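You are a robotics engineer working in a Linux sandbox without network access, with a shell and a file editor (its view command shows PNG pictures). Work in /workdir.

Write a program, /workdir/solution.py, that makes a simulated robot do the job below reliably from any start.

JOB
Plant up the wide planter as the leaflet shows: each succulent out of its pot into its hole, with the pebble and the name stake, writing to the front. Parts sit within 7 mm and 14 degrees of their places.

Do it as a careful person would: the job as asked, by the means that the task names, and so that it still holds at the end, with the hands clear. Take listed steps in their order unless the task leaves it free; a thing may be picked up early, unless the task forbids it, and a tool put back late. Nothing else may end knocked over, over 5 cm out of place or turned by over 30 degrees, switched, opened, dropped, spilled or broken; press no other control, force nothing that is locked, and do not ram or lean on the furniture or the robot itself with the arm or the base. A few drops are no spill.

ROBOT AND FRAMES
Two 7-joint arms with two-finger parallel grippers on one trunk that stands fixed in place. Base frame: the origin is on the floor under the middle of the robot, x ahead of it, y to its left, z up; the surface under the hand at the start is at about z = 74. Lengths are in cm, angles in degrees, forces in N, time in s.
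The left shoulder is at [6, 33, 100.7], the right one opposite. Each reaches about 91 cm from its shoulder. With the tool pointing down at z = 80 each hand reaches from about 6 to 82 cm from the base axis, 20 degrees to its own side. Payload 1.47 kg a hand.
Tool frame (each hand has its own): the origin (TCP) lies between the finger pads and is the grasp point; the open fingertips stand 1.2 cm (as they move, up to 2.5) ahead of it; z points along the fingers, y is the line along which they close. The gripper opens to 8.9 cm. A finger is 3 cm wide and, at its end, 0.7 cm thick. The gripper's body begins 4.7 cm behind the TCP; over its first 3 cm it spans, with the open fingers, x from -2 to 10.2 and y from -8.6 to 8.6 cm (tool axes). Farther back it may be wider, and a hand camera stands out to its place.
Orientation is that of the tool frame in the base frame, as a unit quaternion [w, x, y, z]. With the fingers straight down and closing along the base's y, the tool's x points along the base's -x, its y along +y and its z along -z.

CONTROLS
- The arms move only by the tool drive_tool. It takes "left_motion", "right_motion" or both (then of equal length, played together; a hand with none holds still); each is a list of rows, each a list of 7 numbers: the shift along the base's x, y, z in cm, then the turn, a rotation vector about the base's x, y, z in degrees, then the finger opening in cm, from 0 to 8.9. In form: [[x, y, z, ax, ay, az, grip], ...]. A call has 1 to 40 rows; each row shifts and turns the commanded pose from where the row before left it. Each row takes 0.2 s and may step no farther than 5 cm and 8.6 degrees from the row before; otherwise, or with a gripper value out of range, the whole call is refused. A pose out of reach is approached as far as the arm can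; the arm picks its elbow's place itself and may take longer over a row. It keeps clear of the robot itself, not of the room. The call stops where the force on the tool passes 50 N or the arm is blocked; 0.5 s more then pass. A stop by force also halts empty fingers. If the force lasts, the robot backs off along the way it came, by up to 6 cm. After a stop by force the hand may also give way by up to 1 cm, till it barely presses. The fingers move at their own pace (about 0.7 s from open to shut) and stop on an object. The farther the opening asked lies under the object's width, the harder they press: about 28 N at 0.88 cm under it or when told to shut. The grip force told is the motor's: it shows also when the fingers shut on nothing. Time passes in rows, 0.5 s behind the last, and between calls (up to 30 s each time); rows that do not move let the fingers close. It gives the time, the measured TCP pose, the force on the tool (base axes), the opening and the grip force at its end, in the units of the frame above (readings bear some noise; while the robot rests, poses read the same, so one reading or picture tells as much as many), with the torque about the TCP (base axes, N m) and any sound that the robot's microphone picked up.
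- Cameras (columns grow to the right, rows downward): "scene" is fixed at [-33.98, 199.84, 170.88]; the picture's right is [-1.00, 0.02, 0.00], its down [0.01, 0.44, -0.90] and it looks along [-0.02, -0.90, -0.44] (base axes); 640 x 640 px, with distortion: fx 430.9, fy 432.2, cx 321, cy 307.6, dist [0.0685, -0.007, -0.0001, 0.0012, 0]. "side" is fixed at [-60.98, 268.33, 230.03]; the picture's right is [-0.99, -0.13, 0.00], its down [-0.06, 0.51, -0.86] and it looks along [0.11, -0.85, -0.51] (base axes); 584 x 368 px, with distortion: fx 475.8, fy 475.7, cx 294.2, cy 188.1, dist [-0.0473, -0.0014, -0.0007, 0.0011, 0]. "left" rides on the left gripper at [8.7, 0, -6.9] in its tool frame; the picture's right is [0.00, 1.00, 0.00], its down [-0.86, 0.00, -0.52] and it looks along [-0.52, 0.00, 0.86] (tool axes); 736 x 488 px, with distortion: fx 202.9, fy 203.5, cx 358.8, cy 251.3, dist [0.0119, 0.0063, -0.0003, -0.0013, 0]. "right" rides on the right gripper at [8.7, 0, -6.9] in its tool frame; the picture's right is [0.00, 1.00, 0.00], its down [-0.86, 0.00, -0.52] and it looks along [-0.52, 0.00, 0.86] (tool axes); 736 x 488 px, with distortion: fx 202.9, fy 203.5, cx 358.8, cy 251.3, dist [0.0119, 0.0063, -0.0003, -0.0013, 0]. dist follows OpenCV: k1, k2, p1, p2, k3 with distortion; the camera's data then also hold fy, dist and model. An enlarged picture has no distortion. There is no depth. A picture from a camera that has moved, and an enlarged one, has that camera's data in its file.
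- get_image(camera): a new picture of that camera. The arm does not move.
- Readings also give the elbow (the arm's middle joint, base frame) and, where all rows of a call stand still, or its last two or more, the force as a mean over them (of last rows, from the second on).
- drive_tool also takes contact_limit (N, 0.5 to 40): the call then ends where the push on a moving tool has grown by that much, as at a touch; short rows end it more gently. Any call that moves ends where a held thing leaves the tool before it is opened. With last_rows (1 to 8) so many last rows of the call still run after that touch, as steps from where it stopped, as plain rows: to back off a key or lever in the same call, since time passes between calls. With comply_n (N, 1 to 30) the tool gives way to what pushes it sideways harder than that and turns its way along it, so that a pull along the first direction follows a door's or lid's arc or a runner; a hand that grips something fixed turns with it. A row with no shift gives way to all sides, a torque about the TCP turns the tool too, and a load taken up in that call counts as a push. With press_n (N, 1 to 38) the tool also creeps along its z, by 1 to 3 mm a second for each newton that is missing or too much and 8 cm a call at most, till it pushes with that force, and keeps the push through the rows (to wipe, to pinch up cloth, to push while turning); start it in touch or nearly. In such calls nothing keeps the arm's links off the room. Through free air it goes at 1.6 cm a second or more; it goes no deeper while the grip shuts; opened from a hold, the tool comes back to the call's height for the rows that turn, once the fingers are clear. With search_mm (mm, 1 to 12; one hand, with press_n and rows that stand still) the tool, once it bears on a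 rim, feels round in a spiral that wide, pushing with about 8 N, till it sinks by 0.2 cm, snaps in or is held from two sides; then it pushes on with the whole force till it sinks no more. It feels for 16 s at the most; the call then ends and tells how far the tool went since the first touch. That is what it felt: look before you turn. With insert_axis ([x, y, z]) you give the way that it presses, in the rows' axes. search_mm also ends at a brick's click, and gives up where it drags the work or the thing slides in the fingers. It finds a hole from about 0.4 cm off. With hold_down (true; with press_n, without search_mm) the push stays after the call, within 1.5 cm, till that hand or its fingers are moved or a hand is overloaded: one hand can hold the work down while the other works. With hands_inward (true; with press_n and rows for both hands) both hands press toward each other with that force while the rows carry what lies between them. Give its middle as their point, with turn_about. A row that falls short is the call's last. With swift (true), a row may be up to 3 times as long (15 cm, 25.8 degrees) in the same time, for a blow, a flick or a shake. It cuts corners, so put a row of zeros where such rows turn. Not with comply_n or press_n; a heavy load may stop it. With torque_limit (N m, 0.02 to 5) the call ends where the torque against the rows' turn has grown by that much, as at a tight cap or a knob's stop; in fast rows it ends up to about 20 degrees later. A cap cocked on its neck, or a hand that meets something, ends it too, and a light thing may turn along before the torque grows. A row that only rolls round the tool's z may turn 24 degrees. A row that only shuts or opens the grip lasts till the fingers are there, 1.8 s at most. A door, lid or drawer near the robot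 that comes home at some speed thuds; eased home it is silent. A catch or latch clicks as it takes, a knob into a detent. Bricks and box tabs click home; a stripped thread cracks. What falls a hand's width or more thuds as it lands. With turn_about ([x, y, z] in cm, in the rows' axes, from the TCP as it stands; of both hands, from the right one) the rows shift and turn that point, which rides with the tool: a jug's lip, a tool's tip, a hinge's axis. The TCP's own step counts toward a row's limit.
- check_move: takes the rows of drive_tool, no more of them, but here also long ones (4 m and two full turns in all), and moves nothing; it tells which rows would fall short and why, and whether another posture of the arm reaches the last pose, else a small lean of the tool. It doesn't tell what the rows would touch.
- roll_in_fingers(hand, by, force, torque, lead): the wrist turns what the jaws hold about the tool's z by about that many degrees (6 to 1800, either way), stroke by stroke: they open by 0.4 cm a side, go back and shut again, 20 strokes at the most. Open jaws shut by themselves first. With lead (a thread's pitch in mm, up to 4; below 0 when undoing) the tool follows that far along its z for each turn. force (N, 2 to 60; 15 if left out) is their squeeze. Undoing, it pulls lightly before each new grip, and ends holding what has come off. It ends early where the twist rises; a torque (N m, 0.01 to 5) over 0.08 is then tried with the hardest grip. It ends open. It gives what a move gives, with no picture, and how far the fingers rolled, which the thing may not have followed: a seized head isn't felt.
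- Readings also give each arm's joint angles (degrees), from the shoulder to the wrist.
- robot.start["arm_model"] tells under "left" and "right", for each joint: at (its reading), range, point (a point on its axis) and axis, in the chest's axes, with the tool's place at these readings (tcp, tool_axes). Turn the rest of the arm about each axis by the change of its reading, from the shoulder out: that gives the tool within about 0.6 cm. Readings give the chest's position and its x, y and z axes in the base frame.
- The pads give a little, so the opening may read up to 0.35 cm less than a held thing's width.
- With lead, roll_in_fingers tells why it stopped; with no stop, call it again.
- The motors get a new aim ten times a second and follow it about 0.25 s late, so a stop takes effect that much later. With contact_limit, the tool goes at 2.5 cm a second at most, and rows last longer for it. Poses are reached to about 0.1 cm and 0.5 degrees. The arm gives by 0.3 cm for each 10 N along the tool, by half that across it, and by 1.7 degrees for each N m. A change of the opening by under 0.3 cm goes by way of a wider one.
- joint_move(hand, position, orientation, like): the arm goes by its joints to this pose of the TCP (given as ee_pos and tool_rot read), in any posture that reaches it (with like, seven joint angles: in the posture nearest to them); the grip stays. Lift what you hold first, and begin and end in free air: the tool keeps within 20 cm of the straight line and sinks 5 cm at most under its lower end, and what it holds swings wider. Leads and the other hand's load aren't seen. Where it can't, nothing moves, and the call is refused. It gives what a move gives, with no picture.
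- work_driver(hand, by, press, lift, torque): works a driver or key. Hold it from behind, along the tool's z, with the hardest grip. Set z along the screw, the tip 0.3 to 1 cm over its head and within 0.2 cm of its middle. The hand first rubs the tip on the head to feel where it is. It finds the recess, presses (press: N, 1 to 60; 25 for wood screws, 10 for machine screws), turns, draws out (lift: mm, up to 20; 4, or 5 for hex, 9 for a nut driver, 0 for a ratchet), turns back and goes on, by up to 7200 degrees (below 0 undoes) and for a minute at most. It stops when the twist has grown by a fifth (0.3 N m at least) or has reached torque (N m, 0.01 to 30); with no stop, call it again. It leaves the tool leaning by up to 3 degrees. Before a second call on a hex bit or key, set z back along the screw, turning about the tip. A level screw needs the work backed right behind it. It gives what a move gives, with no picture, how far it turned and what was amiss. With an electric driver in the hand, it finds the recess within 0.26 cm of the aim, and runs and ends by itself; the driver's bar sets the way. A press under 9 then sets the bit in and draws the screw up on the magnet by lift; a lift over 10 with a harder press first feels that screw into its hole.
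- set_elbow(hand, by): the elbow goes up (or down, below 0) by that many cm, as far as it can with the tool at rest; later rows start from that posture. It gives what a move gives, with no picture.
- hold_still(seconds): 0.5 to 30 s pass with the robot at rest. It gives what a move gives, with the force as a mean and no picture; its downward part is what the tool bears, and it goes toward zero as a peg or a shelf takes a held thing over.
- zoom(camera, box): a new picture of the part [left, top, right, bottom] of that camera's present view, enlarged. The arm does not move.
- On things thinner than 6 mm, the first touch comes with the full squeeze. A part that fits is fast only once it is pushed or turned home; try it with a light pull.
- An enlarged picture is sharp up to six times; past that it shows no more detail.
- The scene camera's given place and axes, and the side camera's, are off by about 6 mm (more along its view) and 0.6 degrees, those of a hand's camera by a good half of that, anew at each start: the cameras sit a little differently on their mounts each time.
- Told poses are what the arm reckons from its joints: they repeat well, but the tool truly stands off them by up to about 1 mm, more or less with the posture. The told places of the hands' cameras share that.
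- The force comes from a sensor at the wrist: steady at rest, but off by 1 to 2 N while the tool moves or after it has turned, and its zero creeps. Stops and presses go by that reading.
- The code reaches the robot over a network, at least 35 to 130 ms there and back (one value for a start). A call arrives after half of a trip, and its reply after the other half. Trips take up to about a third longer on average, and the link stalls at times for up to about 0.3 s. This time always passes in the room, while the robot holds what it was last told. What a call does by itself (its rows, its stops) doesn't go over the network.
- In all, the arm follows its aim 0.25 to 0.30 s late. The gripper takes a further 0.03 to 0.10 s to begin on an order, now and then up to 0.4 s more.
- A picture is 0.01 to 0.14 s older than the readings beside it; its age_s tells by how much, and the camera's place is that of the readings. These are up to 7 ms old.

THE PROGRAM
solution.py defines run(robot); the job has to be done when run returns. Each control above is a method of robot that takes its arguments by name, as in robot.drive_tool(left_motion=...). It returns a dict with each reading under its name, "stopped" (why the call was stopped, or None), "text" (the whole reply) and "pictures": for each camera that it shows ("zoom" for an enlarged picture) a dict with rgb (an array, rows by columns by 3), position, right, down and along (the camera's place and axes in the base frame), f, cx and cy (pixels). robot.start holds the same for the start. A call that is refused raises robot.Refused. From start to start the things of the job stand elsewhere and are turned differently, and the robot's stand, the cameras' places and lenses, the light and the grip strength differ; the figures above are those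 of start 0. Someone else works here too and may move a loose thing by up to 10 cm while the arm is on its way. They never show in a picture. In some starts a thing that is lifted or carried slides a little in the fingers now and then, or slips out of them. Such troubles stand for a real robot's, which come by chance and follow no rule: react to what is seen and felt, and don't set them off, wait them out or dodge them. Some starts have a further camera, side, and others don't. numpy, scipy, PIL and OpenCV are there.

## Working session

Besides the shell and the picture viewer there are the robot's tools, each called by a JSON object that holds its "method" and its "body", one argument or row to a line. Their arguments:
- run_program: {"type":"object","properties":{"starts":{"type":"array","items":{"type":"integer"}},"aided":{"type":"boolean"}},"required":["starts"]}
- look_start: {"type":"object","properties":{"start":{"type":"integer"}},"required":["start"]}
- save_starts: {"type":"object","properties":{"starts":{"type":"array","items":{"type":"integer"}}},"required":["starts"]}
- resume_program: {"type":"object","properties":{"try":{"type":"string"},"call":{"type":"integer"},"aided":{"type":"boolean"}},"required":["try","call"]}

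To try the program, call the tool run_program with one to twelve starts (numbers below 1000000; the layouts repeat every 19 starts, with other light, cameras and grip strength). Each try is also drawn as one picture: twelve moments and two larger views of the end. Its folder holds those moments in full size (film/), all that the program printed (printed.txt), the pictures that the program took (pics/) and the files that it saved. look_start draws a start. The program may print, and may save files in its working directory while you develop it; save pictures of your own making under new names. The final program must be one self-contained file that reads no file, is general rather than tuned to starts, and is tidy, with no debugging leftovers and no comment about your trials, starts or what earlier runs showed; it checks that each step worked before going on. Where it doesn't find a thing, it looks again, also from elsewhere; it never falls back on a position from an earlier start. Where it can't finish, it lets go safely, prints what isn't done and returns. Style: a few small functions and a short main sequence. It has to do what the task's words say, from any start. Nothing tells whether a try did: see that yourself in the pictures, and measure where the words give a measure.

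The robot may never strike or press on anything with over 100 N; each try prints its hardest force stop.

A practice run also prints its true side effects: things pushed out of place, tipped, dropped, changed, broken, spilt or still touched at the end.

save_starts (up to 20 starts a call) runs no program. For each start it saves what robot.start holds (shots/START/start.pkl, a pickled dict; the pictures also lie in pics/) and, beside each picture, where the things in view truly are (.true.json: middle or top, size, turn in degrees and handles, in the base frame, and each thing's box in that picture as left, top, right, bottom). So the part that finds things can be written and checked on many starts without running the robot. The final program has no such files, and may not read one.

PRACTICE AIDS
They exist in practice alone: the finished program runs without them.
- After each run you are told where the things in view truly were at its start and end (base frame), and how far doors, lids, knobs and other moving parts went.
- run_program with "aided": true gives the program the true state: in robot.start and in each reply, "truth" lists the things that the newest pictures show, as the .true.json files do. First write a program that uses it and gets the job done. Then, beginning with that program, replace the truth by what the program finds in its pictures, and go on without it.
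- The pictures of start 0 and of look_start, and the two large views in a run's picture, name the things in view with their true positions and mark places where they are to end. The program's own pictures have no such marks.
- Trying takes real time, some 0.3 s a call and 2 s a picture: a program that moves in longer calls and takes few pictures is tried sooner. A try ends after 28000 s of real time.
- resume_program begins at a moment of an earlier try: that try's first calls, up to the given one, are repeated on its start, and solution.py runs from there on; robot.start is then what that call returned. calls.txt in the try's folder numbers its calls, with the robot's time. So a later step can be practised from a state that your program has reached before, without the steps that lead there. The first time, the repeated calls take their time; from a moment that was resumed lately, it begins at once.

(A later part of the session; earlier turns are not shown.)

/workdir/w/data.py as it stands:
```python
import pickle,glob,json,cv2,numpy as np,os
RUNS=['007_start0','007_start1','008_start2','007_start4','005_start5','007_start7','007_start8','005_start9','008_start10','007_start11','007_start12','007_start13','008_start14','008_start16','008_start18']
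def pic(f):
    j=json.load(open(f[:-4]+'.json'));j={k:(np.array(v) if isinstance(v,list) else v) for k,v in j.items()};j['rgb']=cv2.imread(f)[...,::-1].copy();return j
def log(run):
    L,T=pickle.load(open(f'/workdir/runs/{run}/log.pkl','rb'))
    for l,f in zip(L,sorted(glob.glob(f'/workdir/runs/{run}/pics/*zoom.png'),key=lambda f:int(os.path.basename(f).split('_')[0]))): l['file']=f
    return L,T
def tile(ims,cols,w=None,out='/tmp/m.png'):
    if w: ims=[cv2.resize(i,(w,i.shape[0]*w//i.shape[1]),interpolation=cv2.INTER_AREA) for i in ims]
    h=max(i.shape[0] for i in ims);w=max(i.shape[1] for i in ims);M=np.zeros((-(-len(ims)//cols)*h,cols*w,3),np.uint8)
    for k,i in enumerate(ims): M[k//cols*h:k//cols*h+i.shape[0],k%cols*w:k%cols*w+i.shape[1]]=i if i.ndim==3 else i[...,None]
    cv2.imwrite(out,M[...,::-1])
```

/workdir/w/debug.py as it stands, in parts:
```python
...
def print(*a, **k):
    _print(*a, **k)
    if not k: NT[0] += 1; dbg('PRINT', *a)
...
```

```bash
cd /workdir; cp solution.py w/final_065.py; cp -r w/src w/src_bak_065; cat > w/chk.py <<'E'
import numpy as np, sys
# per line: start, planter x y, then x y z yaw for white copper purple aloe pink blue golden stake pebble
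names='white copper purple aloe pink blue golden stake pebble'.split()
off=np.array([[0,-7.3,80.4],[-6.6,-3.6,80.4],[6.6,-3.6,80.4],[0,0,80.8],[-6.6,3.6,80.4],[6.6,3.6,80.7],[0,7.3,80.4],[10.7,0,82.4],[-10.6,0,81.2]])
for l in sys.stdin:
    v=list(map(float,l.split()))
    if not v: continue
    p=np.array(v[3:]).reshape(9,4); e=np.linalg.norm(p[:,:3]-off-[v[1],v[2],0],axis=1)
    a=abs((p[:,3]+45)%90-45); a[7]=abs((p[7,3]+90+180)%360-180)
    print(int(v[0]),'worst %.1f mm (%s)'%(10*e.max(),names[e.argmax()]),'worst turn %.0f (%s)'%(a[:8].max(),names[a[:8].argmax()]),'pebble mod 90: %.0f'%a[8])
E
python w/chk.py <<'E'
287 59.5 3.5 59.3 -3.7 80.4 0 52.8 -0.2 80.4 179 66.2 0.1 80.4 -83 59.7 3.3 80.8 180 52.6 7.1 80.4 2 66.1 7.3 80.7 88 59.4 10.7 80.4 90 69.9 3.6 82.4 -90 48.9 3.5 81.2 -90
288 59.5 8.5 59.2 1.1 80.4 2 52.7 4.9 80.4 89 65.8 4.8 80.4 -1 59.4 8.3 80.8 0 53.2 12.0 80.4 -178 66.0 11.9 80.7 -85 59.3 16.0 80.4 -88 69.9 8.6 82.4 -90 48.9 8.5 81.2 2
289 64.5 -1.5 64.5 -8.9 80.4 -178 57.8 -5.1 80.4 -2 71.3 -5.2 80.4 180 64.7 -1.8 80.8 90 57.8 2.1 80.4 0 71.4 2.0 80.7 -1 64.6 5.7 80.4 91 75.0 -1.6 82.4 -90 53.8 -1.4 81.2 -2
290 59.5 8.5 59.4 1.3 80.4 3 52.8 5.0 80.4 1 65.8 4.6 80.4 89 59.5 8.3 80.8 0 53.2 11.8 80.4 178 66.1 12.2 80.7 -1 59.5 15.9 80.4 -91 70.4 8.6 82.4 -90 48.8 8.5 81.2 79
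291 69.5 8.5 69.4 1.2 80.4 -92 63.0 4.9 80.4 -90 76.4 4.8 80.4 -179 69.4 8.4 80.8 180 62.7 12.1 80.4 -2 76.2 12.2 80.7 92 69.6 16.0 80.4 -179 80.0 8.5 82.4 -90 58.9 8.5 81.2 -175
292 59.5 3.5 59.1 -3.9 80.4 0 53.0 -0.2 80.4 -90 65.9 -0.4 80.4 89 59.4 3.3 80.8 87 53.0 7.4 80.4 -91 65.8 7.1 80.7 -179 59.3 10.6 80.4 2 70.0 3.6 82.4 -90 48.9 3.4 81.2 179
293 64.5 -6.5 64.5 -13.7 80.4 180 58.2 -10.4 80.4 179 71.3 -9.8 80.4 -87 64.3 -6.4 80.8 89 57.6 -3.0 80.4 89 70.8 -2.7 80.7 -90 64.6 1.0 80.4 -92 75.4 -6.4 82.4 -90 53.9 -6.4 81.2 -90
294 69.5 -11.5 69.2 -18.7 80.4 2 62.5 -15.1 80.4 89 76.3 -15.3 80.4 -180 69.3 -11.7 80.8 90 63.1 -7.8 80.4 -90 76.3 -8.0 80.7 1 69.6 -4.1 80.4 -178 80.4 -11.5 82.4 -90 58.9 -11.5 81.2 -89
295 59.5 -6.5 59.5 -13.8 80.4 3 52.9 -9.9 80.4 1 66.1 -10.0 80.4 0 59.6 -6.6 80.8 0 52.6 -2.7 80.4 -1 65.8 -2.7 80.7 -90 59.8 0.7 80.4 179 70.3 -6.5 82.4 -89 48.9 -6.5 81.2 -1
296 64.5 -6.5 64.6 -13.6 80.4 -179 58.1 -9.9 80.4 -94 70.9 -10.2 80.4 90 64.5 -6.2 80.8 2 58.0 -2.7 80.4 -1 70.9 -2.5 80.7 179 64.8 0.8 80.4 92 75.1 -6.4 82.4 -90 53.9 -6.3 81.2 -172
297 69.5 -1.5 69.5 -8.8 80.4 -89 63.1 -5.1 80.4 -89 76.0 -5.3 80.4 90 69.6 -1.4 80.8 180 63.0 2.1 80.4 -180 75.9 2.2 80.7 -178 69.6 5.8 80.4 91 80.4 -1.4 82.4 -90 58.9 -1.6 81.2 0
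298 59.5 8.5 59.1 1.1 80.4 1 52.7 4.8 80.4 91 65.9 4.6 80.4 85 59.3 8.4 80.8 90 52.9 12.2 80.4 -90 66.1 12.0 80.7 91 59.3 15.7 80.4 1 69.9 8.4 82.4 -90 48.8 8.5 81.2 -96
E
python - <<'E'
import glob, cv2, numpy as np
t=[]
for s in range(287,299):
    f=sorted(glob.glob(f'/workdir/runs/065_start{s}/pics/*zoom*.png'))
    im=cv2.imread(f[-4]); h,w=im.shape[:2]; im=cv2.resize(im[:, (w-h)//2:(w+h)//2],(360,360),interpolation=cv2.INTER_AREA)
    cv2.putText(im,str(s),(5,20),0,0.6,(255,255,255),2); t.append(im)
cv2.imwrite('/tmp/ends065.png',np.vstack([np.hstack(t[i:i+4]) for i in (0,4,8)]))
E
```

```text
287 worst 3.2 mm (stake) worst turn 7 (purple) pebble mod 90: 0
288 worst 3.2 mm (purple) worst turn 5 (blue) pebble mod 90: 2
289 worst 3.6 mm (aloe) worst turn 2 (white) pebble mod 90: 2
290 worst 4.2 mm (purple) worst turn 3 (white) pebble mod 90: 11
291 worst 3.2 mm (purple) worst turn 2 (white) pebble mod 90: 5
292 worst 4.1 mm (white) worst turn 3 (aloe) pebble mod 90: 1
293 worst 4.2 mm (copper) worst turn 3 (purple) pebble mod 90: 0
294 worst 4.0 mm (copper) worst turn 2 (white) pebble mod 90: 1
295 worst 3.6 mm (blue) worst turn 3 (white) pebble mod 90: 1
296 worst 4.5 mm (blue) worst turn 4 (copper) pebble mod 90: 8
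297 worst 2.2 mm (stake) worst turn 2 (blue) pebble mod 90: 0
298 worst 4.1 mm (white) worst turn 5 (purple) pebble mod 90: 6
```

View /tmp/ends065.png

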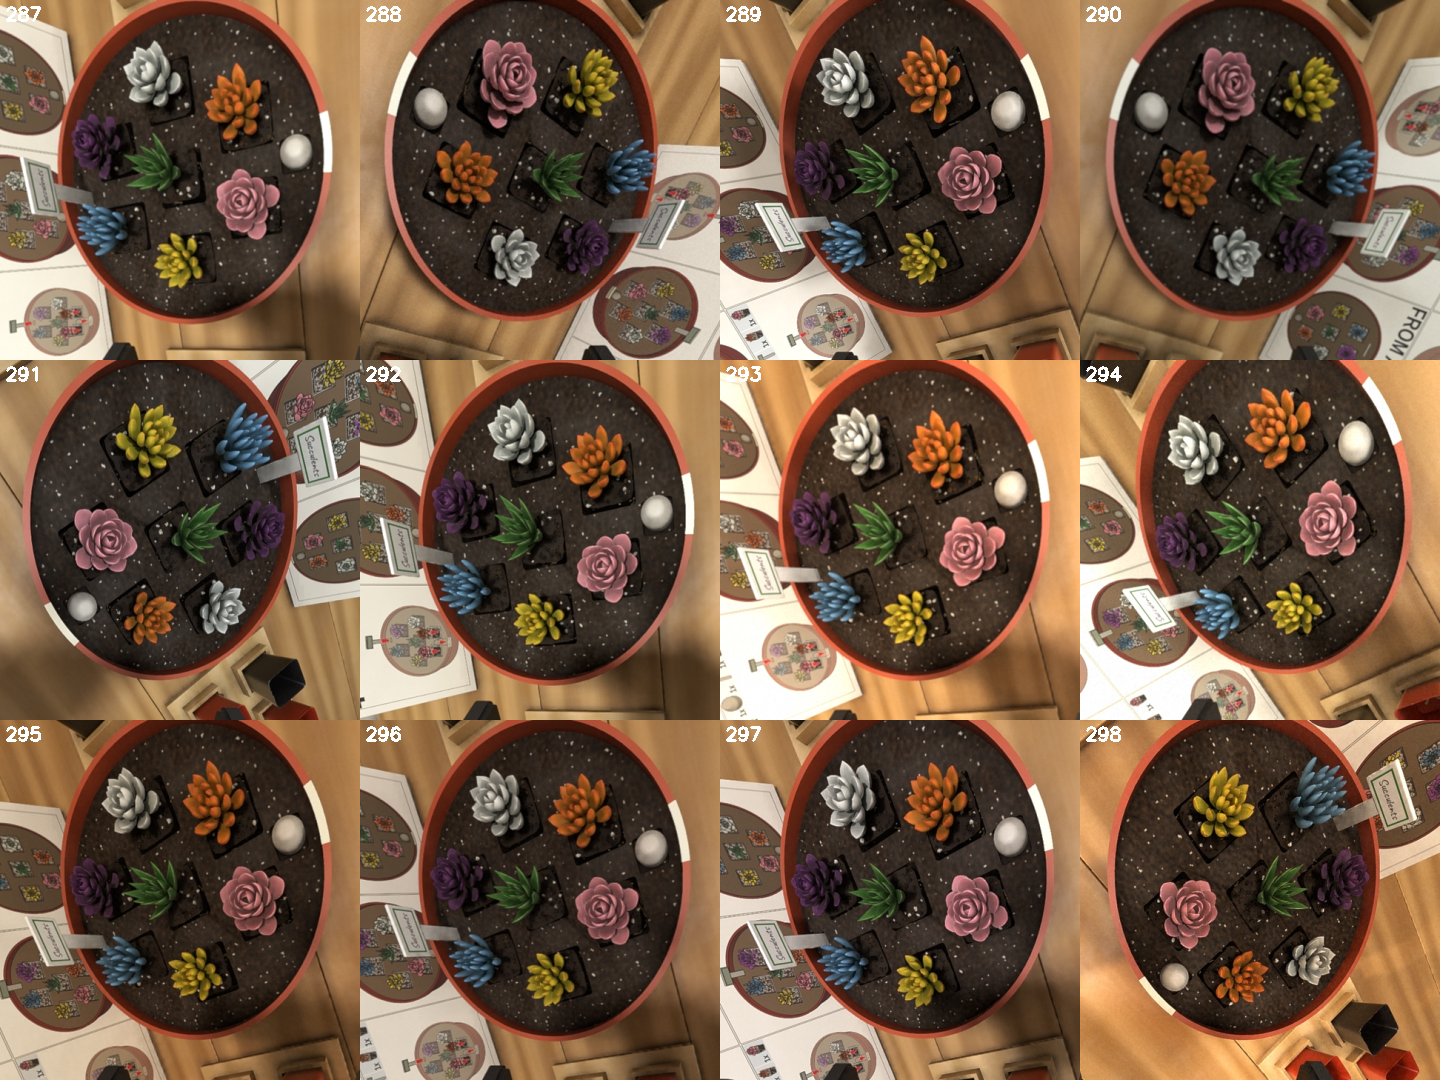

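{"method": "run_program", "body": {
  "starts": [299,300,301,302,303,304,305,5306,15307,25308,35309,45310]
}}

```text
start 299: the program ran to its end; ended at 773 s after 456 calls; force stops 0; side effects: none; picture: runs/066_start299/film.png
truly, at the start (base frame, cm): white ghost plant middle [74.0, 25.7, 79.4], turned -90.0 degrees; coppertone sedum middle [57.9, 28.2, 78.2], turned -18.0 degrees; purple aeonium middle [68.7, 32.9, 78.2], turned 1.0 degrees; dwarf aloe middle [67.1, 9.8, 78.6], turned -89.0 degrees; pink echeveria middle [79.2, -45.7, 79.1], turned -134.0 degrees; blue chalk senecio middle [58.3, -24.9, 78.5], turned -78.0 degrees; golden sedum middle [56.8, -47.4, 78.2], turned 70.0 degrees; name stake middle [66.1, -44.0, 79.7], turned -89.0 degrees; river pebble middle [65.7, -37.5, 76.0], turned -89.0 degrees; dwarf aloe nursery pot middle [65.0, 16.5, 77.8], turned -90.0 degrees; purple aeonium nursery pot middle [65.0, 25.5, 77.8], turned -90.0 degrees; wide planter middle [69.5, -6.5, 77.9], turned -90.0 degrees; coppertone sedum nursery pot middle [74.0, 16.5, 77.8], turned -90.0 degrees; four-pot board middle [69.5, 21.0, 75.1], turned -90.0 degrees; white ghost plant nursery pot middle [74.0, 25.5, 77.8], turned -90.0 degrees
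truly, at the end (base frame, cm): white ghost plant middle [69.7, -13.8, 80.4], turned -178.0 degrees; coppertone sedum middle [62.8, -10.0, 80.4], turned 3.0 degrees; purple aeonium middle [76.4, -10.3, 80.4], turned 178.0 degrees; dwarf aloe middle [69.6, -6.6, 80.8], turned -86.0 degrees; pink echeveria middle [62.9, -2.8, 80.4], turned -88.0 degrees; blue chalk senecio middle [76.1, -2.9, 80.7], turned -91.0 degrees; golden sedum middle [69.7, 0.6, 80.4], turned 87.0 degrees; name stake middle [80.4, -6.5, 82.4], turned -90.0 degrees; river pebble middle [58.8, -6.5, 81.2], turned -86.0 degrees; golden sedum nursery pot middle [65.6, -29.0, 77.8], turned -89.0 degrees; purple aeonium nursery pot middle [65.0, 25.5, 77.8], turned -90.0 degrees
purple aeonium: it left the fingers
All parts are in place.

start 300: the program ran to its end; ended at 731 s after 426 calls; force stops 0; side effects: none; picture: runs/066_start300/film.png
truly, at the start (base frame, cm): white ghost plant middle [74.0, 40.7, 79.4], turned -90.0 degrees; coppertone sedum middle [82.7, 34.4, 78.2], turned -147.0 degrees; purple aeonium middle [55.1, 30.7, 78.2], turned 69.0 degrees; dwarf aloe middle [65.0, 31.5, 79.8], turned -90.0 degrees; pink echeveria middle [57.6, -30.7, 78.2], turned -64.0 degrees; blue chalk senecio middle [72.3, -36.2, 78.5], turned 119.0 degrees; golden sedum middle [54.3, -19.1, 76.2], turned 171.0 degrees; name stake middle [65.2, -29.5, 79.7], turned -90.0 degrees; river pebble middle [65.0, -23.0, 76.0], turned -90.0 degrees; golden sedum nursery pot middle [65.0, -14.5, 77.8], turned -90.0 degrees; three-pot board middle [69.5, -21.5, 75.7], turned -90.0 degrees; pink echeveria nursery pot middle [74.0, -14.5, 77.8], turned -90.0 degrees; blue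 chalk senecio nursery pot middle [74.0, -23.5, 77.8], turned -90.0 degrees; wide planter middle [69.5, 8.5, 77.9], turned -90.0 degrees; potted white ghost plant middle [52.5, -12.5, 59.8], turned -90.0 degrees; potted golden sedum middle [52.5, -20.5, 59.8], turned -90.0 degrees
truly, at the end (base frame, cm): white ghost plant middle [69.5, 1.2, 80.4], turned -90.0 degrees; coppertone sedum middle [62.9, 4.9, 80.4], turned -179.0 degrees; purple aeonium middle [75.7, 5.1, 80.4], turned 0.0 degrees; dwarf aloe middle [69.5, 8.7, 80.8], turned -89.0 degrees; pink echeveria middle [62.5, 12.1, 80.4], turned 0.0 degrees; blue chalk senecio middle [75.9, 12.4, 80.7], turned 180.0 degrees; golden sedum middle [69.3, 15.6, 80.4], turned -3.0 degrees; name stake middle [79.9, 8.8, 82.4], turned -90.0 degrees; river pebble middle [58.9, 8.5, 81.2], turned -180.0 degrees; purple aeonium nursery pot middle [65.0, 40.5, 77.8], turned -90.0 degrees; dwarf aloe nursery pot middle [65.0, 31.5, 77.8], turned -90.0 degrees
All parts are in place.

start 301: the program ran to its end; ended at 1179 s after 661 calls; force stops 0; side effects: none; picture: runs/066_start301/film.png
truly, at the start (base frame, cm): white ghost plant middle [69.0, 35.7, 79.4], turned -90.0 degrees; coppertone sedum middle [50.1, 37.0, 78.2], turned 25.0 degrees; purple aeonium middle [51.0, 21.5, 78.2], turned -83.0 degrees; dwarf aloe middle [59.8, 44.8, 78.6], turned -163.0 degrees; pink echeveria middle [47.9, -42.7, 76.4], turned -72.0 degrees; blue chalk senecio middle [62.7, -42.0, 78.5], turned 178.0 degrees; golden sedum middle [53.0, -16.4, 78.2], turned -116.0 degrees; name stake middle [59.7, -33.6, 79.7], turned -93.0 degrees; river pebble middle [59.8, -27.1, 76.0], turned -93.0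 degrees; dwarf aloe nursery pot middle [60.0, 26.5, 77.8], turned -90.0 degrees; purple aeonium nursery pot middle [60.0, 35.5, 77.8], turned -90.0 degrees; coppertone sedum nursery pot middle [69.0, 26.5, 77.8], turned -90.0 degrees; golden sedum nursery pot middle [60.2, -18.6, 77.8], turned -93.0 degrees; four-pot board middle [64.5, 31.0, 75.1], turned -90.0 degrees; wide planter middle [64.5, 3.5, 77.9], turned -90.0 degrees; white ghost plant nursery pot middle [69.0, 35.5, 77.8], turned -90.0 degrees
truly, at the end (base frame, cm): white ghost plant middle [64.5, -3.8, 80.4], turned -91.0 degrees; coppertone sedum middle [57.9, 0.0, 80.4], turned 89.0 degrees; purple aeonium middle [71.3, 0.0, 80.4], turned -91.0 degrees; dwarf aloe middle [64.6, 3.3, 80.8], turned -90.0 degrees; pink echeveria middle [57.7, 6.9, 80.4], turned 88.0 degrees; blue chalk senecio middle [71.1, 7.2, 80.7], turned -90.0 degrees; golden sedum middle [64.5, 11.0, 80.4], turned -175.0 degrees; name stake middle [75.3, 3.5, 82.4], turned -90.0 degrees; river pebble middle [54.1, 3.5, 81.2], turned -4.0 degrees; purple aeonium nursery pot middle [60.0, 35.5, 77.8], turned -90.0 degrees; dwarf aloe nursery pot middle [60.0, 26.5, 77.8], turned -90.0 degrees; golden sedum nursery pot middle [60.2, -18.6, 77.8], turned -93.0 degrees; four-pot board middle [64.5, 31.0, 75.1], turned -90.0 degrees
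river pebble: it is nowhere to be seen
pink echeveria: the right hand was stopped on its way up
All parts are in place.

start 302: the program ran to its end; ended at 708 s after 401 calls; force stops 0; side effects: none; picture: runs/066_start302/film.png
truly, at the start (base frame, cm): white ghost plant middle [69.5, 35.9, 79.4], turned -88.0 degrees; coppertone sedum middle [59.4, 45.1, 78.2], turned 20.0 degrees; purple aeonium middle [50.0, 32.1, 78.2], turned 93.0 degrees; dwarf aloe middle [50.8, 22.0, 78.6], turned -105.0 degrees; pink echeveria middle [50.3, -31.3, 78.2], turned 20.0 degrees; blue chalk senecio middle [53.6, -40.9, 78.5], turned -27.0 degrees; golden sedum middle [52.6, -16.9, 78.2], turned -88.0 degrees; name stake middle [60.2, -34.5, 79.7], turned -90.0 degrees; river pebble middle [60.0, -28.0, 76.0], turned -90.0 degrees; dwarf aloe nursery pot middle [60.9, 26.3, 77.8], turned -88.0 degrees; wide planter middle [64.5, 3.5, 77.9], turned -90.0 degrees; purple aeonium nursery pot middle [60.5, 35.3, 77.8], turned -88.0 degrees; golden sedum nursery pot middle [60.0, -19.5, 77.8], turned -90.0 degrees; coppertone sedum nursery pot middle [69.9, 26.7, 77.8], turned -88.0 degrees; four-pot board middle [65.2, 31.0, 75.1], turned -88.0 degrees; white ghost plant nursery pot middle [69.5, 35.7, 77.8], turned -88.0 degrees
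truly, at the end (base frame, cm): white ghost plant middle [64.3, -3.8, 80.4], turned -89.0 degrees; coppertone sedum middle [57.6, -0.1, 80.4], turned 91.0 degrees; purple aeonium middle [71.0, -0.1, 80.4], turned -4.0 degrees; dwarf aloe middle [64.7, 3.7, 80.8], turned -1.0 degrees; pink echeveria middle [57.5, 7.0, 80.4], turned 88.0 degrees; blue chalk senecio middle [71.1, 7.1, 80.7], turned 91.0 degrees; golden sedum middle [64.4, 11.0, 80.4], turned -89.0 degrees; name stake middle [75.4, 3.6, 82.4], turned -90.0 degrees; river pebble middle [53.9, 3.4, 81.2], turned 179.0 degrees; purple aeonium nursery pot middle [60.5, 35.3, 77.8], turned -88.0 degrees; dwarf aloe nursery pot middle [60.9, 26.3, 77.8], turned -88.0 degrees; golden sedum nursery pot middle [60.0, -19.5, 77.8], turned -90.0 degrees
purple aeonium: the planter has moved
All parts are in place.

start 303: the program ran to its end; ended at 1669 s after 964 calls; force stops 0; side effects: none; picture: runs/066_start303/film.png
truly, at the start (base frame, cm): white ghost plant middle [64.0, 25.7, 79.4], turned -90.0 degrees; coppertone sedum middle [72.9, 20.2, 78.2], turned -96.0 degrees; purple aeonium middle [56.2, 34.1, 78.2], turned 162.0 degrees; dwarf aloe middle [48.0, 16.5, 78.6], turned 145.0 degrees; pink echeveria middle [72.2, -42.7, 78.2], turned 165.0 degrees; blue chalk senecio middle [72.8, -26.7, 78.5], turned 74.0 degrees; golden sedum middle [63.0, -46.3, 79.1], turned -24.0 degrees; name stake middle [55.2, -44.5, 79.7], turned -90.0 degrees; river pebble middle [55.0, -38.0, 76.0], turned -90.0 degrees; golden sedum nursery pot middle [55.0, -29.5, 77.8], turned -90.0 degrees; dwarf aloe nursery pot middle [55.0, 16.5, 77.8], turned -90.0 degrees; three-pot board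 middle [59.5, -36.5, 75.7], turned -90.0 degrees; pink echeveria nursery pot middle [64.0, -29.5, 77.8], turned -90.0 degrees; blue chalk senecio nursery pot middle [64.0, -38.5, 77.8], turned -90.0 degrees; purple aeonium nursery pot middle [55.0, 25.5, 77.8], turned -90.0 degrees; coppertone sedum nursery pot middle [64.0, 16.5, 77.8], turned -90.0 degrees
truly, at the end (base frame, cm): white ghost plant middle [59.5, -13.9, 80.4], turned -1.0 degrees; coppertone sedum middle [53.1, -10.1, 80.4], turned -91.0 degrees; purple aeonium middle [66.6, -10.0, 80.4], turned 180.0 degrees; dwarf aloe middle [59.5, -6.4, 80.8], turned 0.0 degrees; pink echeveria middle [87.7, -38.7, 76.3], turned -141.0 degrees; blue chalk senecio middle [66.1, -2.9, 80.7], turned 1.0 degrees; golden sedum middle [59.4, 1.0, 80.4], turned -180.0 degrees; name stake middle [70.3, -6.5, 82.4], turned -89.0 degrees; river pebble middle [48.8, -6.7, 81.2], turned -179.0 degrees; golden sedum nursery pot middle [55.0, -29.5, 77.8], turned -90.0 degrees; purple aeonium nursery pot middle [55.1, 25.4, 77.8], turned -90.0 degrees; three-pot board middle [59.5, -36.5, 75.7], turned -90.0 degrees; blue chalk senecio nursery pot middle [64.0, -38.5, 77.8], turned -90.0 degrees; dwarf aloe nursery pot middle [55.1, 16.5, 77.8], turned -90.0 degrees; pink echeveria nursery pot middle [63.9, -29.5, 77.8], turned -89.0 degrees; white ghost plant nursery pot middle [64.0, 25.5, 77.8], turned -89.0 degrees
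blue chalk senecio: it left the fingers
dwarf aloe: it left the fingers
pink echeveria: it left the fingers
pink echeveria: it is nowhere to be seen
pink echeveria: it is nowhere to be seen
pink echeveria: it is nowhere to be seen
Not done: pink echeveria

start 304: the program ran to its end; ended at 674 s after 379 calls; force stops 0; side effects: none; picture: runs/066_start304/film.png
truly, at the start (base frame, cm): white ghost plant middle [64.2, 24.8, 79.4], turned -89.0 degrees; coppertone sedum middle [45.3, 19.5, 78.2], turned -105.0 degrees; purple aeonium middle [45.6, 11.9, 78.2], turned -94.0 degrees; dwarf aloe middle [72.9, 19.7, 78.6], turned 90.0 degrees; pink echeveria middle [43.6, -40.2, 76.4], turned -83.0 degrees; blue chalk senecio middle [63.9, -38.6, 79.7], turned -90.0 degrees; golden sedum middle [60.5, -46.1, 79.1], turned 161.0 degrees; name stake middle [55.2, -44.5, 79.7], turned -90.0 degrees; river pebble middle [55.0, -38.0, 76.0], turned -90.0 degrees; dwarf aloe nursery pot middle [55.4, 15.5, 77.8], turned -89.0 degrees; golden sedum nursery pot middle [55.0, -29.5, 77.8], turned -90.0 degrees; wide planter middle [59.5, -6.5, 77.9], turned -90.0 degrees; purple aeonium nursery pot middle [55.3, 24.5, 77.8], turned -89.0 degrees; coppertone sedum nursery pot middle [64.4, 15.7, 77.8], turned -89.0 degrees; four-pot board middle [59.9, 20.1, 75.1], turned -89.0 degrees; pink echeveria nursery pot middle [64.0, -29.5, 77.8], turned -90.0 degrees
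truly, at the end (base frame, cm): white ghost plant middle [59.3, -13.6, 80.4], turned 0.0 degrees; coppertone sedum middle [52.7, -10.0, 80.4], turned 2.0 degrees; purple aeonium middle [66.4, -9.7, 80.4], turned -90.0 degrees; dwarf aloe middle [59.3, -6.3, 80.8], turned 1.0 degrees; pink echeveria middle [52.8, -3.2, 80.4], turned 93.0 degrees; blue chalk senecio middle [66.1, -2.9, 80.7], turned 2.0 degrees; golden sedum middle [59.7, 0.7, 80.4], turned 92.0 degrees; name stake middle [70.1, -6.5, 82.4], turned -90.0 degrees; river pebble middle [48.9, -6.3, 81.2], turned -2.0 degrees; golden sedum nursery pot middle [55.0, -29.5, 77.8], turned -90.0 degrees; purple aeonium nursery pot middle [55.3, 24.5, 77.8], turned -89.0 degrees; three-pot board middle [59.5, -36.5, 75.7], turned -90.0 degrees; blue chalk senecio nursery pot middle [64.1, -38.4, 77.8], turned -90.0 degrees; pink echeveria nursery pot middle [64.0, -29.5, 77.8], turned -90.0 degrees; dwarf aloe nursery pot middle [55.4, 15.5, 77.8], turned -89.0 degrees; white ghost plant nursery pot middle [64.3, 24.7, 77.8], turned -89.0 degrees
All parts are in place.

start 305: the program ran to its end; ended at 677 s after 370 calls; force stops 0; side effects: none; picture: runs/066_start305/film.png
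truly, at the start (base frame, cm): white ghost plant middle [63.1, 34.7, 79.4], turned -91.0 degrees; coppertone sedum middle [71.3, 30.2, 78.2], turned -180.0 degrees; purple aeonium middle [52.3, 44.1, 78.2], turned 83.0 degrees; dwarf aloe middle [43.1, 18.6, 76.1], turned -62.0 degrees; pink echeveria middle [44.4, -30.8, 76.2], turned 14.0 degrees; blue chalk senecio middle [61.0, -42.0, 78.5], turned 28.0 degrees; golden sedum middle [73.0, -21.9, 78.2], turned 20.0 degrees; name stake middle [55.2, -34.5, 79.7], turned -90.0 degrees; river pebble middle [55.0, -28.0, 76.0], turned -90.0 degrees; golden sedum nursery pot middle [55.0, -19.5, 77.8], turned -90.0 degrees; pink echeveria nursery pot middle [64.0, -19.5, 77.8], turned -90.0 degrees; three-pot board middle [59.5, -26.5, 75.7], turned -90.0 degrees; blue chalk senecio nursery pot middle [64.0, -28.5, 77.8], turned -90.0 degrees; dwarf aloe nursery pot middle [54.0, 25.7, 77.8], turned -91.0 degrees; purple aeonium nursery pot middle [54.2, 34.7, 77.8], turned -91.0 degrees; wide planter middle [59.5, 3.5, 77.9], turned -90.0 degrees
truly, at the end (base frame, cm): white ghost plant middle [59.2, -3.6, 80.4], turned 1.0 degrees; coppertone sedum middle [52.6, 0.1, 80.4], turned 90.0 degrees; purple aeonium middle [65.9, -0.4, 80.4], turned 90.0 degrees; dwarf aloe middle [59.4, 3.5, 80.8], turned 91.0 degrees; pink echeveria middle [53.0, 7.1, 80.4], turned -91.0 degrees; blue chalk senecio middle [65.9, 7.2, 80.7], turned -179.0 degrees; golden sedum middle [59.6, 10.5, 80.4], turned 0.0 degrees; name stake middle [70.4, 3.5, 82.4], turned -90.0 degrees; river pebble middle [48.9, 3.6, 81.2], turned -3.0 degrees; purple aeonium nursery pot middle [54.2, 34.7, 77.8], turned -91.0 degrees; dwarf aloe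 nursery pot middle [54.0, 25.7, 77.8], turned -91.0 degrees; golden sedum nursery pot middle [55.0, -19.5, 77.8], turned -90.0 degrees; four-pot board middle [58.6, 30.1, 75.1], turned -91.0 degrees; white ghost plant nursery pot middle [63.3, 34.5, 77.8], turned -91.0 degrees; three-pot board middle [59.5, -26.5, 75.7], turned -90.0 degrees; blue chalk senecio nursery pot middle [64.0, -28.5, 77.8], turned -90.0 degrees
All parts are in place.

start 5306: the program ran to its end; ended at 702 s after 391 calls; force stops 0; side effects: none; picture: runs/066_start5306/film.png
truly, at the start (base frame, cm): white ghost plant middle [63.8, 41.4, 79.4], turned -88.0 degrees; coppertone sedum middle [45.2, 35.2, 78.2], turned -56.0 degrees; purple aeonium middle [71.3, 40.3, 78.2], turned 112.0 degrees; dwarf aloe middle [49.9, 22.6, 76.2], turned -107.0 degrees; pink echeveria middle [44.5, -36.7, 76.2], turned 30.0 degrees; blue chalk senecio middle [61.3, -36.9, 78.5], turned -104.0 degrees; golden sedum middle [55.6, -7.5, 78.6], turned 98.0 degrees; name stake middle [55.2, -29.5, 79.7], turned -90.0 degrees; river pebble middle [55.9, -24.4, 76.0], turned 167.0 degrees; golden sedum nursery pot middle [55.0, -14.5, 77.8], turned -90.0 degrees; pink echeveria nursery pot middle [64.0, -14.5, 77.8], turned -90.0 degrees; three-pot board middle [59.5, -21.5, 75.7], turned -90.0 degrees; dwarf aloe nursery pot middle [55.2, 31.9, 77.8], turned -88.0 degrees; blue chalk senecio nursery pot middle [64.0, -23.5, 77.8], turned -90.0 degrees; wide planter middle [59.5, 8.5, 77.9], turned -90.0 degrees; purple aeonium nursery pot middle [54.9, 40.9, 77.8], turned -88.0 degrees
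truly, at the end (base frame, cm): white ghost plant middle [59.2, 1.1, 80.4], turned 2.0 degrees; coppertone sedum middle [52.7, 5.0, 80.4], turned -2.0 degrees; purple aeonium middle [65.8, 4.5, 80.4], turned 89.0 degrees; dwarf aloe middle [59.3, 8.4, 80.8], turned -92.0 degrees; pink echeveria middle [53.0, 12.0, 80.4], turned -180.0 degrees; blue chalk senecio middle [66.0, 12.2, 80.7], turned 0.0 degrees; golden sedum middle [59.3, 15.8, 80.4], turned -89.0 degrees; name stake middle [70.4, 8.5, 82.4], turned -90.0 degrees; river pebble middle [48.8, 8.6, 81.2], turned 78.0 degrees; purple aeonium nursery pot middle [54.9, 40.9, 77.8], turned -88.0 degrees; dwarf aloe nursery pot middle [55.2, 31.9, 77.8], turned -88.0 degrees; four-pot board middle [59.6, 36.5, 75.1], turned -88.0 degrees; white ghost plant nursery pot middle [63.8, 41.2, 77.8], turned -87.0 degrees; coppertone sedum nursery pot middle [64.2, 32.2, 77.8], turned -88.0 degrees; golden sedum nursery pot middle [55.0, -14.5, 77.8], turned -90.0 degrees; three-pot board middle [59.5, -21.5, 75.7], turned -90.0 degrees
All parts are in place.

start 15307: the program ran to its end; ended at 786 s after 446 calls; force stops 0; side effects: none; picture: runs/066_start15307/film.png
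truly, at the start (base frame, cm): white ghost plant middle [74.0, 30.7, 79.4], turned -90.0 degrees; coppertone sedum middle [69.9, 39.8, 78.2], turned 0.0 degrees; purple aeonium middle [56.4, 24.9, 78.2], turned 122.0 degrees; dwarf aloe middle [65.0, 21.5, 79.8], turned -90.0 degrees; pink echeveria middle [65.0, -48.1, 78.2], turned -165.0 degrees; blue chalk senecio middle [78.6, -40.2, 79.4], turned 116.0 degrees; golden sedum middle [56.5, -30.6, 78.2], turned 167.0 degrees; name stake middle [65.5, -39.3, 79.7], turned -90.0 degrees; river pebble middle [65.3, -32.8, 76.0], turned -90.0 degrees; dwarf aloe nursery pot middle [65.0, 21.5, 77.8], turned -90.0 degrees
truly, at the end (base frame, cm): white ghost plant middle [69.5, -8.8, 80.4], turned -90.0 degrees; coppertone sedum middle [62.8, -5.4, 80.4], turned 178.0 degrees; purple aeonium middle [75.8, -5.2, 80.4], turned 88.0 degrees; dwarf aloe middle [69.3, -1.5, 80.8], turned 180.0 degrees; pink echeveria middle [63.1, 2.3, 80.4], turned -89.0 degrees; blue chalk senecio middle [76.0, 2.3, 80.7], turned -178.0 degrees; golden sedum middle [69.6, 5.9, 80.4], turned 90.0 degrees; name stake middle [80.3, -1.4, 82.4], turned -90.0 degrees; river pebble middle [58.9, -1.6, 81.2], turned -135.0 degrees; purple aeonium nursery pot middle [65.0, 30.5, 77.8], turned -90.0 degrees
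coppertone sedum: the left hand was stopped on its way
All parts are in place.

start 25308: the program ran to its end; ended at 702 s after 373 calls; force stops 0; side effects: none; picture: runs/066_start25308/film.png
truly, at the start (base frame, cm): white ghost plant middle [64.2, 24.8, 79.4], turned -89.0 degrees; coppertone sedum middle [45.3, 19.5, 78.2], turned -105.0 degrees; purple aeonium middle [45.6, 11.9, 78.2], turned -94.0 degrees; dwarf aloe middle [72.9, 19.7, 78.6], turned 90.0 degrees; pink echeveria middle [43.6, -40.2, 76.4], turned -83.0 degrees; blue chalk senecio middle [63.9, -38.6, 79.7], turned -90.0 degrees; golden sedum middle [60.5, -46.0, 79.1], turned 161.0 degrees; name stake middle [55.2, -44.5, 79.7], turned -90.0 degrees; river pebble middle [55.0, -38.0, 76.0], turned -90.0 degrees; dwarf aloe nursery pot middle [55.4, 15.5, 77.8], turned -89.0 degrees; golden sedum nursery pot middle [55.0, -29.5, 77.8], turned -90.0 degrees; wide planter middle [59.5, -6.5, 77.9], turned -90.0 degrees; purple aeonium nursery pot middle [55.2, 24.5, 77.8], turned -89.0 degrees; coppertone sedum nursery pot middle [64.4, 15.7, 77.8], turned -89.0 degrees; four-pot board middle [59.8, 20.1, 75.1], turned -89.0 degrees; three-pot board middle [59.5, -36.5, 75.7], turned -90.0 degrees
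truly, at the end (base frame, cm): white ghost plant middle [59.5, -13.6, 80.4], turned 1.0 degrees; coppertone sedum middle [53.1, -10.2, 80.4], turned -90.0 degrees; purple aeonium middle [66.3, -9.7, 80.4], turned -90.0 degrees; dwarf aloe middle [59.3, -6.4, 80.8], turned 0.0 degrees; pink echeveria middle [53.1, -2.9, 80.4], turned -89.0 degrees; blue chalk senecio middle [66.0, -2.8, 80.7], turned -89.0 degrees; golden sedum middle [59.4, 0.9, 80.4], turned -83.0 degrees; name stake middle [70.0, -6.4, 82.4], turned -90.0 degrees; river pebble middle [48.9, -6.6, 81.2], turned 1.0 degrees; golden sedum nursery pot middle [55.0, -29.5, 77.8], turned -90.0 degrees; purple aeonium nursery pot middle [55.3, 24.5, 77.8], turned -89.0 degrees; three-pot board middle [59.5, -36.5, 75.7], turned -90.0 degrees; blue chalk senecio nursery pot middle [64.1, -38.5, 77.8], turned -89.0 degrees; pink echeveria nursery pot middle [64.0, -29.5, 77.8], turned -90.0 degrees; dwarf aloe nursery pot middle [55.4, 15.5, 77.8], turned -89.0 degrees; white ghost plant nursery pot middle [64.4, 24.7, 77.8], turned -89.0 degrees
All parts are in place.

start 35309: the program ran to its end; ended at 751 s after 452 calls; force stops 0; side effects: none; picture: runs/066_start35309/film.png
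truly, at the start (base frame, cm): white ghost plant middle [64.0, 35.7, 79.4], turned -90.0 degrees; coppertone sedum middle [73.9, 29.9, 78.2], turned -120.0 degrees; purple aeonium middle [46.8, 30.7, 78.2], turned 54.0 degrees; dwarf aloe middle [52.9, 19.2, 78.9], turned -12.0 degrees; pink echeveria middle [47.6, -21.8, 78.2], turned -85.0 degrees; blue chalk senecio middle [46.0, -31.8, 78.5], turned 48.0 degrees; golden sedum middle [71.6, -30.9, 78.2], turned -37.0 degrees; name stake middle [55.2, -34.5, 79.7], turned -90.0 degrees; river pebble middle [55.0, -28.0, 76.0], turned -90.0 degrees; golden sedum nursery pot middle [55.0, -19.5, 77.8], turned -90.0 degrees; three-pot board middle [59.5, -26.5, 75.7], turned -90.0 degrees; pink echeveria nursery pot middle [64.0, -19.5, 77.8], turned -90.0 degrees; blue chalk senecio nursery pot middle [64.0, -28.5, 77.8], turned -90.0 degrees; wide planter middle [59.5, 3.5, 77.9], turned -90.0 degrees; dwarf aloe nursery pot middle [55.0, 26.5, 77.8], turned -90.0 degrees; purple aeonium nursery pot middle [55.0, 35.5, 77.8], turned -90.0 degrees
truly, at the end (base frame, cm): white ghost plant middle [59.2, -3.8, 80.4], turned 0.0 degrees; coppertone sedum middle [53.2, -0.1, 80.4], turned -89.0 degrees; purple aeonium middle [65.9, -0.4, 80.4], turned 91.0 degrees; dwarf aloe middle [59.4, 3.3, 80.8], turned 88.0 degrees; pink echeveria middle [53.2, 7.3, 80.4], turned -91.0 degrees; blue chalk senecio middle [66.1, 7.1, 80.7], turned -178.0 degrees; golden sedum middle [59.3, 10.8, 80.4], turned 3.0 degrees; name stake middle [70.0, 3.6, 82.4], turned -90.0 degrees; river pebble middle [48.8, 3.4, 81.2], turned -77.0 degrees; purple aeonium nursery pot middle [55.0, 35.5, 77.8], turned -90.0 degrees; dwarf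 aloe nursery pot middle [55.0, 26.5, 77.8], turned -90.0 degrees; golden sedum nursery pot middle [55.0, -19.5, 77.8], turned -90.0 degrees; four-pot board middle [59.5, 31.0, 75.1], turned -90.0 degrees; white ghost plant nursery pot middle [64.1, 35.5, 77.8], turned -90.0 degrees; three-pot board middle [59.5, -26.5, 75.7], turned -90.0 degrees; blue chalk senecio nursery pot middle [64.0, -28.5, 77.8], turned -90.0 degrees
river pebble: the right hand was stopped on its way
All parts are in place.

start 45310: the program ran to its end; ended at 684 s after 390 calls; force stops 0; side effects: none; picture: runs/066_start45310/film.png
truly, at the start (base frame, cm): white ghost plant middle [74.0, 25.7, 79.4], turned -90.0 degrees; coppertone sedum middle [57.9, 28.2, 78.2], turned -18.0 degrees; purple aeonium middle [68.7, 32.9, 78.2], turned 1.0 degrees; dwarf aloe middle [67.1, 9.8, 78.6], turned -89.0 degrees; pink echeveria middle [79.2, -45.7, 79.1], turned -134.0 degrees; blue chalk senecio middle [58.3, -24.9, 78.5], turned -78.0 degrees; golden sedum middle [56.8, -47.4, 78.2], turned 70.0 degrees; name stake middle [66.1, -44.0, 79.7], turned -89.0 degrees; river pebble middle [65.7, -37.5, 76.0], turned -89.0 degrees
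truly, at the end (base frame, cm): white ghost plant middle [69.6, -13.9, 80.4], turned 180.0 degrees; coppertone sedum middle [62.7, -10.1, 80.4], turned 1.0 degrees; purple aeonium middle [75.8, -10.1, 80.4], turned 1.0 degrees; dwarf aloe middle [69.5, -6.5, 80.8], turned 0.0 degrees; pink echeveria middle [63.0, -2.8, 80.4], turned -90.0 degrees; blue chalk senecio middle [76.1, -2.8, 80.7], turned -91.0 degrees; golden sedum middle [69.7, 0.7, 80.4], turned 179.0 degrees; name stake middle [80.0, -6.5, 82.4], turned -90.0 degrees; river pebble middle [58.8, -6.4, 81.2], turned -134.0 degrees; golden sedum nursery pot middle [65.6, -29.0, 77.8], turned -89.0 degrees; purple aeonium nursery pot middle [65.0, 25.5, 77.8], turned -90.0 degrees
All parts are in place.
```

```bash
cd /workdir; ls runs/066_start303 runs/066_start303/pics | head -20; ls runs/066_start303/pics | wc -l; grep -n "left the tool" runs/066_start30[123]/calls.txt runs/066_start15307/calls.txt runs/066_start35309/calls.txt | cut -c1-250; sed -n 1,12p runs/066_start303/calls.txt | cut -c1-250; cat w/rp.py w/dev.py; cat w/evs.py
```

```text
runs/066_start303:
calls.txt
film
film.png
pics
printed.txt
solution.py

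runs/066_start303/pics:
000_left.json
000_left.png
000_right.json
000_right.png
000_scene.json
000_scene.png
000_side.json
000_side.png
006_zoom.json
006_zoom.png
009_zoom.json
652
1 4.3 s joint_move
2 8.2 s joint_move
3 9.8 s joint_move
4 12.7 s joint_move
5 12.8 s zoom
6 15.2 s joint_move
7 15.3 s zoom
8 17.9 s joint_move
9 18.0 s zoom
10 19.9 s joint_move
11 22.9 s joint_move
12 23.1 s zoom
# replay the planner on a logged run: rp(run, index after the four views)
from dev import *
def rp(run,i):
    L,T,arms=load(run); s=Scene.__new__(Scene); s.arms=arms; s.planter=T['_planter']; s.parts=leaflet(); c=s.planter[:3,3]
    s.on_bench=(GROUND[...,0]>29)&(abs(GROUND[...,1]-c[1])<61); s.filled=np.ones(SPACE.shape[:3],bool)
    s.carve([mkview(l,arms) for l in L[:14]]); p=next(p for p in s.parts if p.name==L[i-1]['part']); vs=[mkview(l,arms) for l in L[i-4:i]]
    for q in s.parts[:s.parts.index(p)]: q.done=True
    s.carve(vs); assert s.identify(p,vs,s.patches(p,vs,distance(GROUND[...,:2],L[i-1]['F'][:2,3])<9)[:3])
    for a in arms: a.bench_end=a.side*max(52,a.side*c[1]+61); a.tool=a.home; a.back=c[0]+20
    return s,p
if __name__=='__main__':
    s,p=rp(sys.argv[1],int(sys.argv[2]))
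    print([np.isnan([c for _,c in destinations(s,p,a)]).sum() for a in s.arms],[s.free_spot(p,a) for a in s.arms])
    a,g,t=choose_grasp(s,p,[]); print(a.name,a.coordinates(t))
import glob,pickle,os,time,sys
for f in sorted(glob.glob('/workdir/w/src/*.py')): exec(compile(open(f).read(),f,'exec'))
from data import *
np.set_printoptions(precision=2,suppress=True,linewidth=160)
def mkarms(s):
    class R: start=pickle.load(open(f'/workdir/shots/{s%19}/start.pkl','rb'))
    arms=[Arm(R,'left'),Arm(R,'right')]; arms[0].other,arms[1].other=arms[::-1]; return arms
def mkview(l,arms):
    a=arms[l['arm']=='right']; a.tool=l['tool']; a.opening=l['opening']; a.other.tool=l.get('other',raised(a.other.home,100)); a.other.opening=l.get('other_opening',8.8)
    return View(pic(l['file']),a)
CAL=pickle.load(open('/workdir/w/cal.pkl','rb')) if os.path.exists('/workdir/w/cal.pkl') else {}
def load(run):
    s=int(run.split('start')[1]); L,T=log(run); arms=mkarms(s)
    if '_cal' in T:
        for a,(m,g) in zip(arms,T['_cal']): a.mount_error=m; a.gains=g
    elif s in CAL:
        for a,(m,t) in zip(arms,CAL[s]): a.mount_error=m; a.gains=np.exp([.25-t[0],0,-.40-t[1]])
    return L,T,arms
N=['white ghost plant','coppertone sedum','purple aeonium','dwarf aloe','pink echeveria','blue chalk senecio','golden sedum']
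def draw(v,solids,F,im=None,col=(0,255,255)):
    im=v.rgb.copy() if im is None else im
    for c,_ in solids: cv2.polylines(im,[cv2.convexHull((v.project(carry(F,c))*16).astype(np.int32))],True,col,1,cv2.LINE_AA,4)
    return im
def crop(v,im,P,r,out=300):
    uv=v.project(np.array(P)); k=out/2/(r*v.f/carry(v.inverse,P)[2]); return cv2.warpAffine(im,np.array([[k,0,out/2-k*uv[0]],[0,k,out/2-k*uv[1]]]),(out,out))
def classes(v,colour):
    im=np.full(v.rgb.shape,128,np.uint8)*v.clear[...,None]
    for k,c in (('wood',(200,170,90)),('red',(200,0,0)),('dark',(40,40,140)),('pale',(255,255,255)),(colour,(0,200,0))): im[v.mask(k)>0]=c
    return im
def gam(v): return (255*(v.rgb/255)**.7).astype(np.uint8)
PARTS={p.name:p for p in leaflet()}
# ranks of the true place among the overview's candidates, for weightings of the votes
from dev import *
import multiprocessing as mp
RUNS=[r.split('/')[-1] for k in ('043','051','063','058','062','053','050') for r in sorted(glob.glob(f'/workdir/runs/{k}_*'))]
VAR=[(1,1,.5),(1.5,.5,.5),(2.5,.5,1),(2.5,.3,1.5)]
_votes=votes; W=[None]
def votes(views,colour,points):
    if points is not SPACE or W[0] is None: return _votes(views,colour,points)
    c,w,n=CACHE[colour],CACHE['wood'],CACHE['any']; a,b,k=W[0]
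    return c/(c+a*w+b*np.maximum(n-c-w,0)+k)
def one(run):
    global CACHE
    L,T,arms=load(run)
    s=Scene.__new__(Scene); s.arms=arms; s.planter=T['_planter']; s.parts=leaflet(); c=s.planter[:3,3]; s.holder=None
    s.on_bench=(GROUND[...,0]>c[0]-36)&(abs(GROUND[...,1]-c[1])<61); s.filled=np.ones(SPACE.shape[:3],bool)
    out=[]; names=[p.name for p in s.parts]
    def rank(p,ov,P,tag):
        global CACHE
        CACHE={k:sum(v.sample(v.mask(k),SPACE) for v in ov).astype(np.float32) for k in (p.colour,'wood','any')}
        if p.colour=='copper': CACHE['wood']=sum(v.sample(v.mask('wood')&~v.mask('copper'),SPACE) for v in ov).astype(np.float32)
        r=[]
        for W[0] in VAR:
            k=np.flatnonzero(distance(s.patches(p,ov,True)[:,:2],P[:2])<6); r.append(int(k[0]) if len(k) else 99)
        W[0]=None; out.append((run[9:],tag,p.name[:4],r))
    if run[:3] in ('043','051','063'):
        seen=collections.Counter()
        for i in range(6,len(L)-6):
            if L[i]['tag']=='survey' and L[i-1]['tag']!='survey' and L[i]['part'] in L[i+5]['T']:
                k=names.index(L[i]['part']); p=s.parts[k]; Ti=L[i+5]['T']; seen[k]+=1
                if seen[k]>2: continue
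                for q in s.parts: q.done=q is not p and q.name in Ti and distance(Ti[q.name]['centre'][:2],(s.planter@q.seat)[:2,3])<1
                ov=[mkview(l,arms) for l in L[i:i+6]]
                for v in ov: v.hide(v.backdrop())
                rank(p,ov,np.array(Ti[p.name]['centre']),i)
    else:
        s.overview=ov=[mkview(l,arms) for l in L[:6]]
        for v in ov: v.hide(v.backdrop())
        for p in s.parts[:7]:
            idx=[i for i,l in enumerate(L) if l['part']==p.name and l['tag']=='pick_up' and 'F' in l]
            if not idx: continue
            p.frame=L[idx[0]]['F']
            if p.name[0] in 'wnrd': rank(p,ov,p.frame[:3,3],0)
            s.take_off_map(p); p.done=True
    return out
if __name__=='__main__':
    cv2.setNumThreads(1)
    R=sum(mp.Pool(2).map(one,RUNS,1),[])
    for tag in (0,1):
        for n in sorted({r[2] for r in R}):
            A=np.array([r[3] for r in R if r[2]==n and bool(r[1])==tag])
            if len(A) and A.max(): print(tag,n,len(A),'mean',A.clip(0,9).mean(0),'miss',(A>2).sum(0))
    print([r for r in R if r[1] and max(r[3])>2])
```

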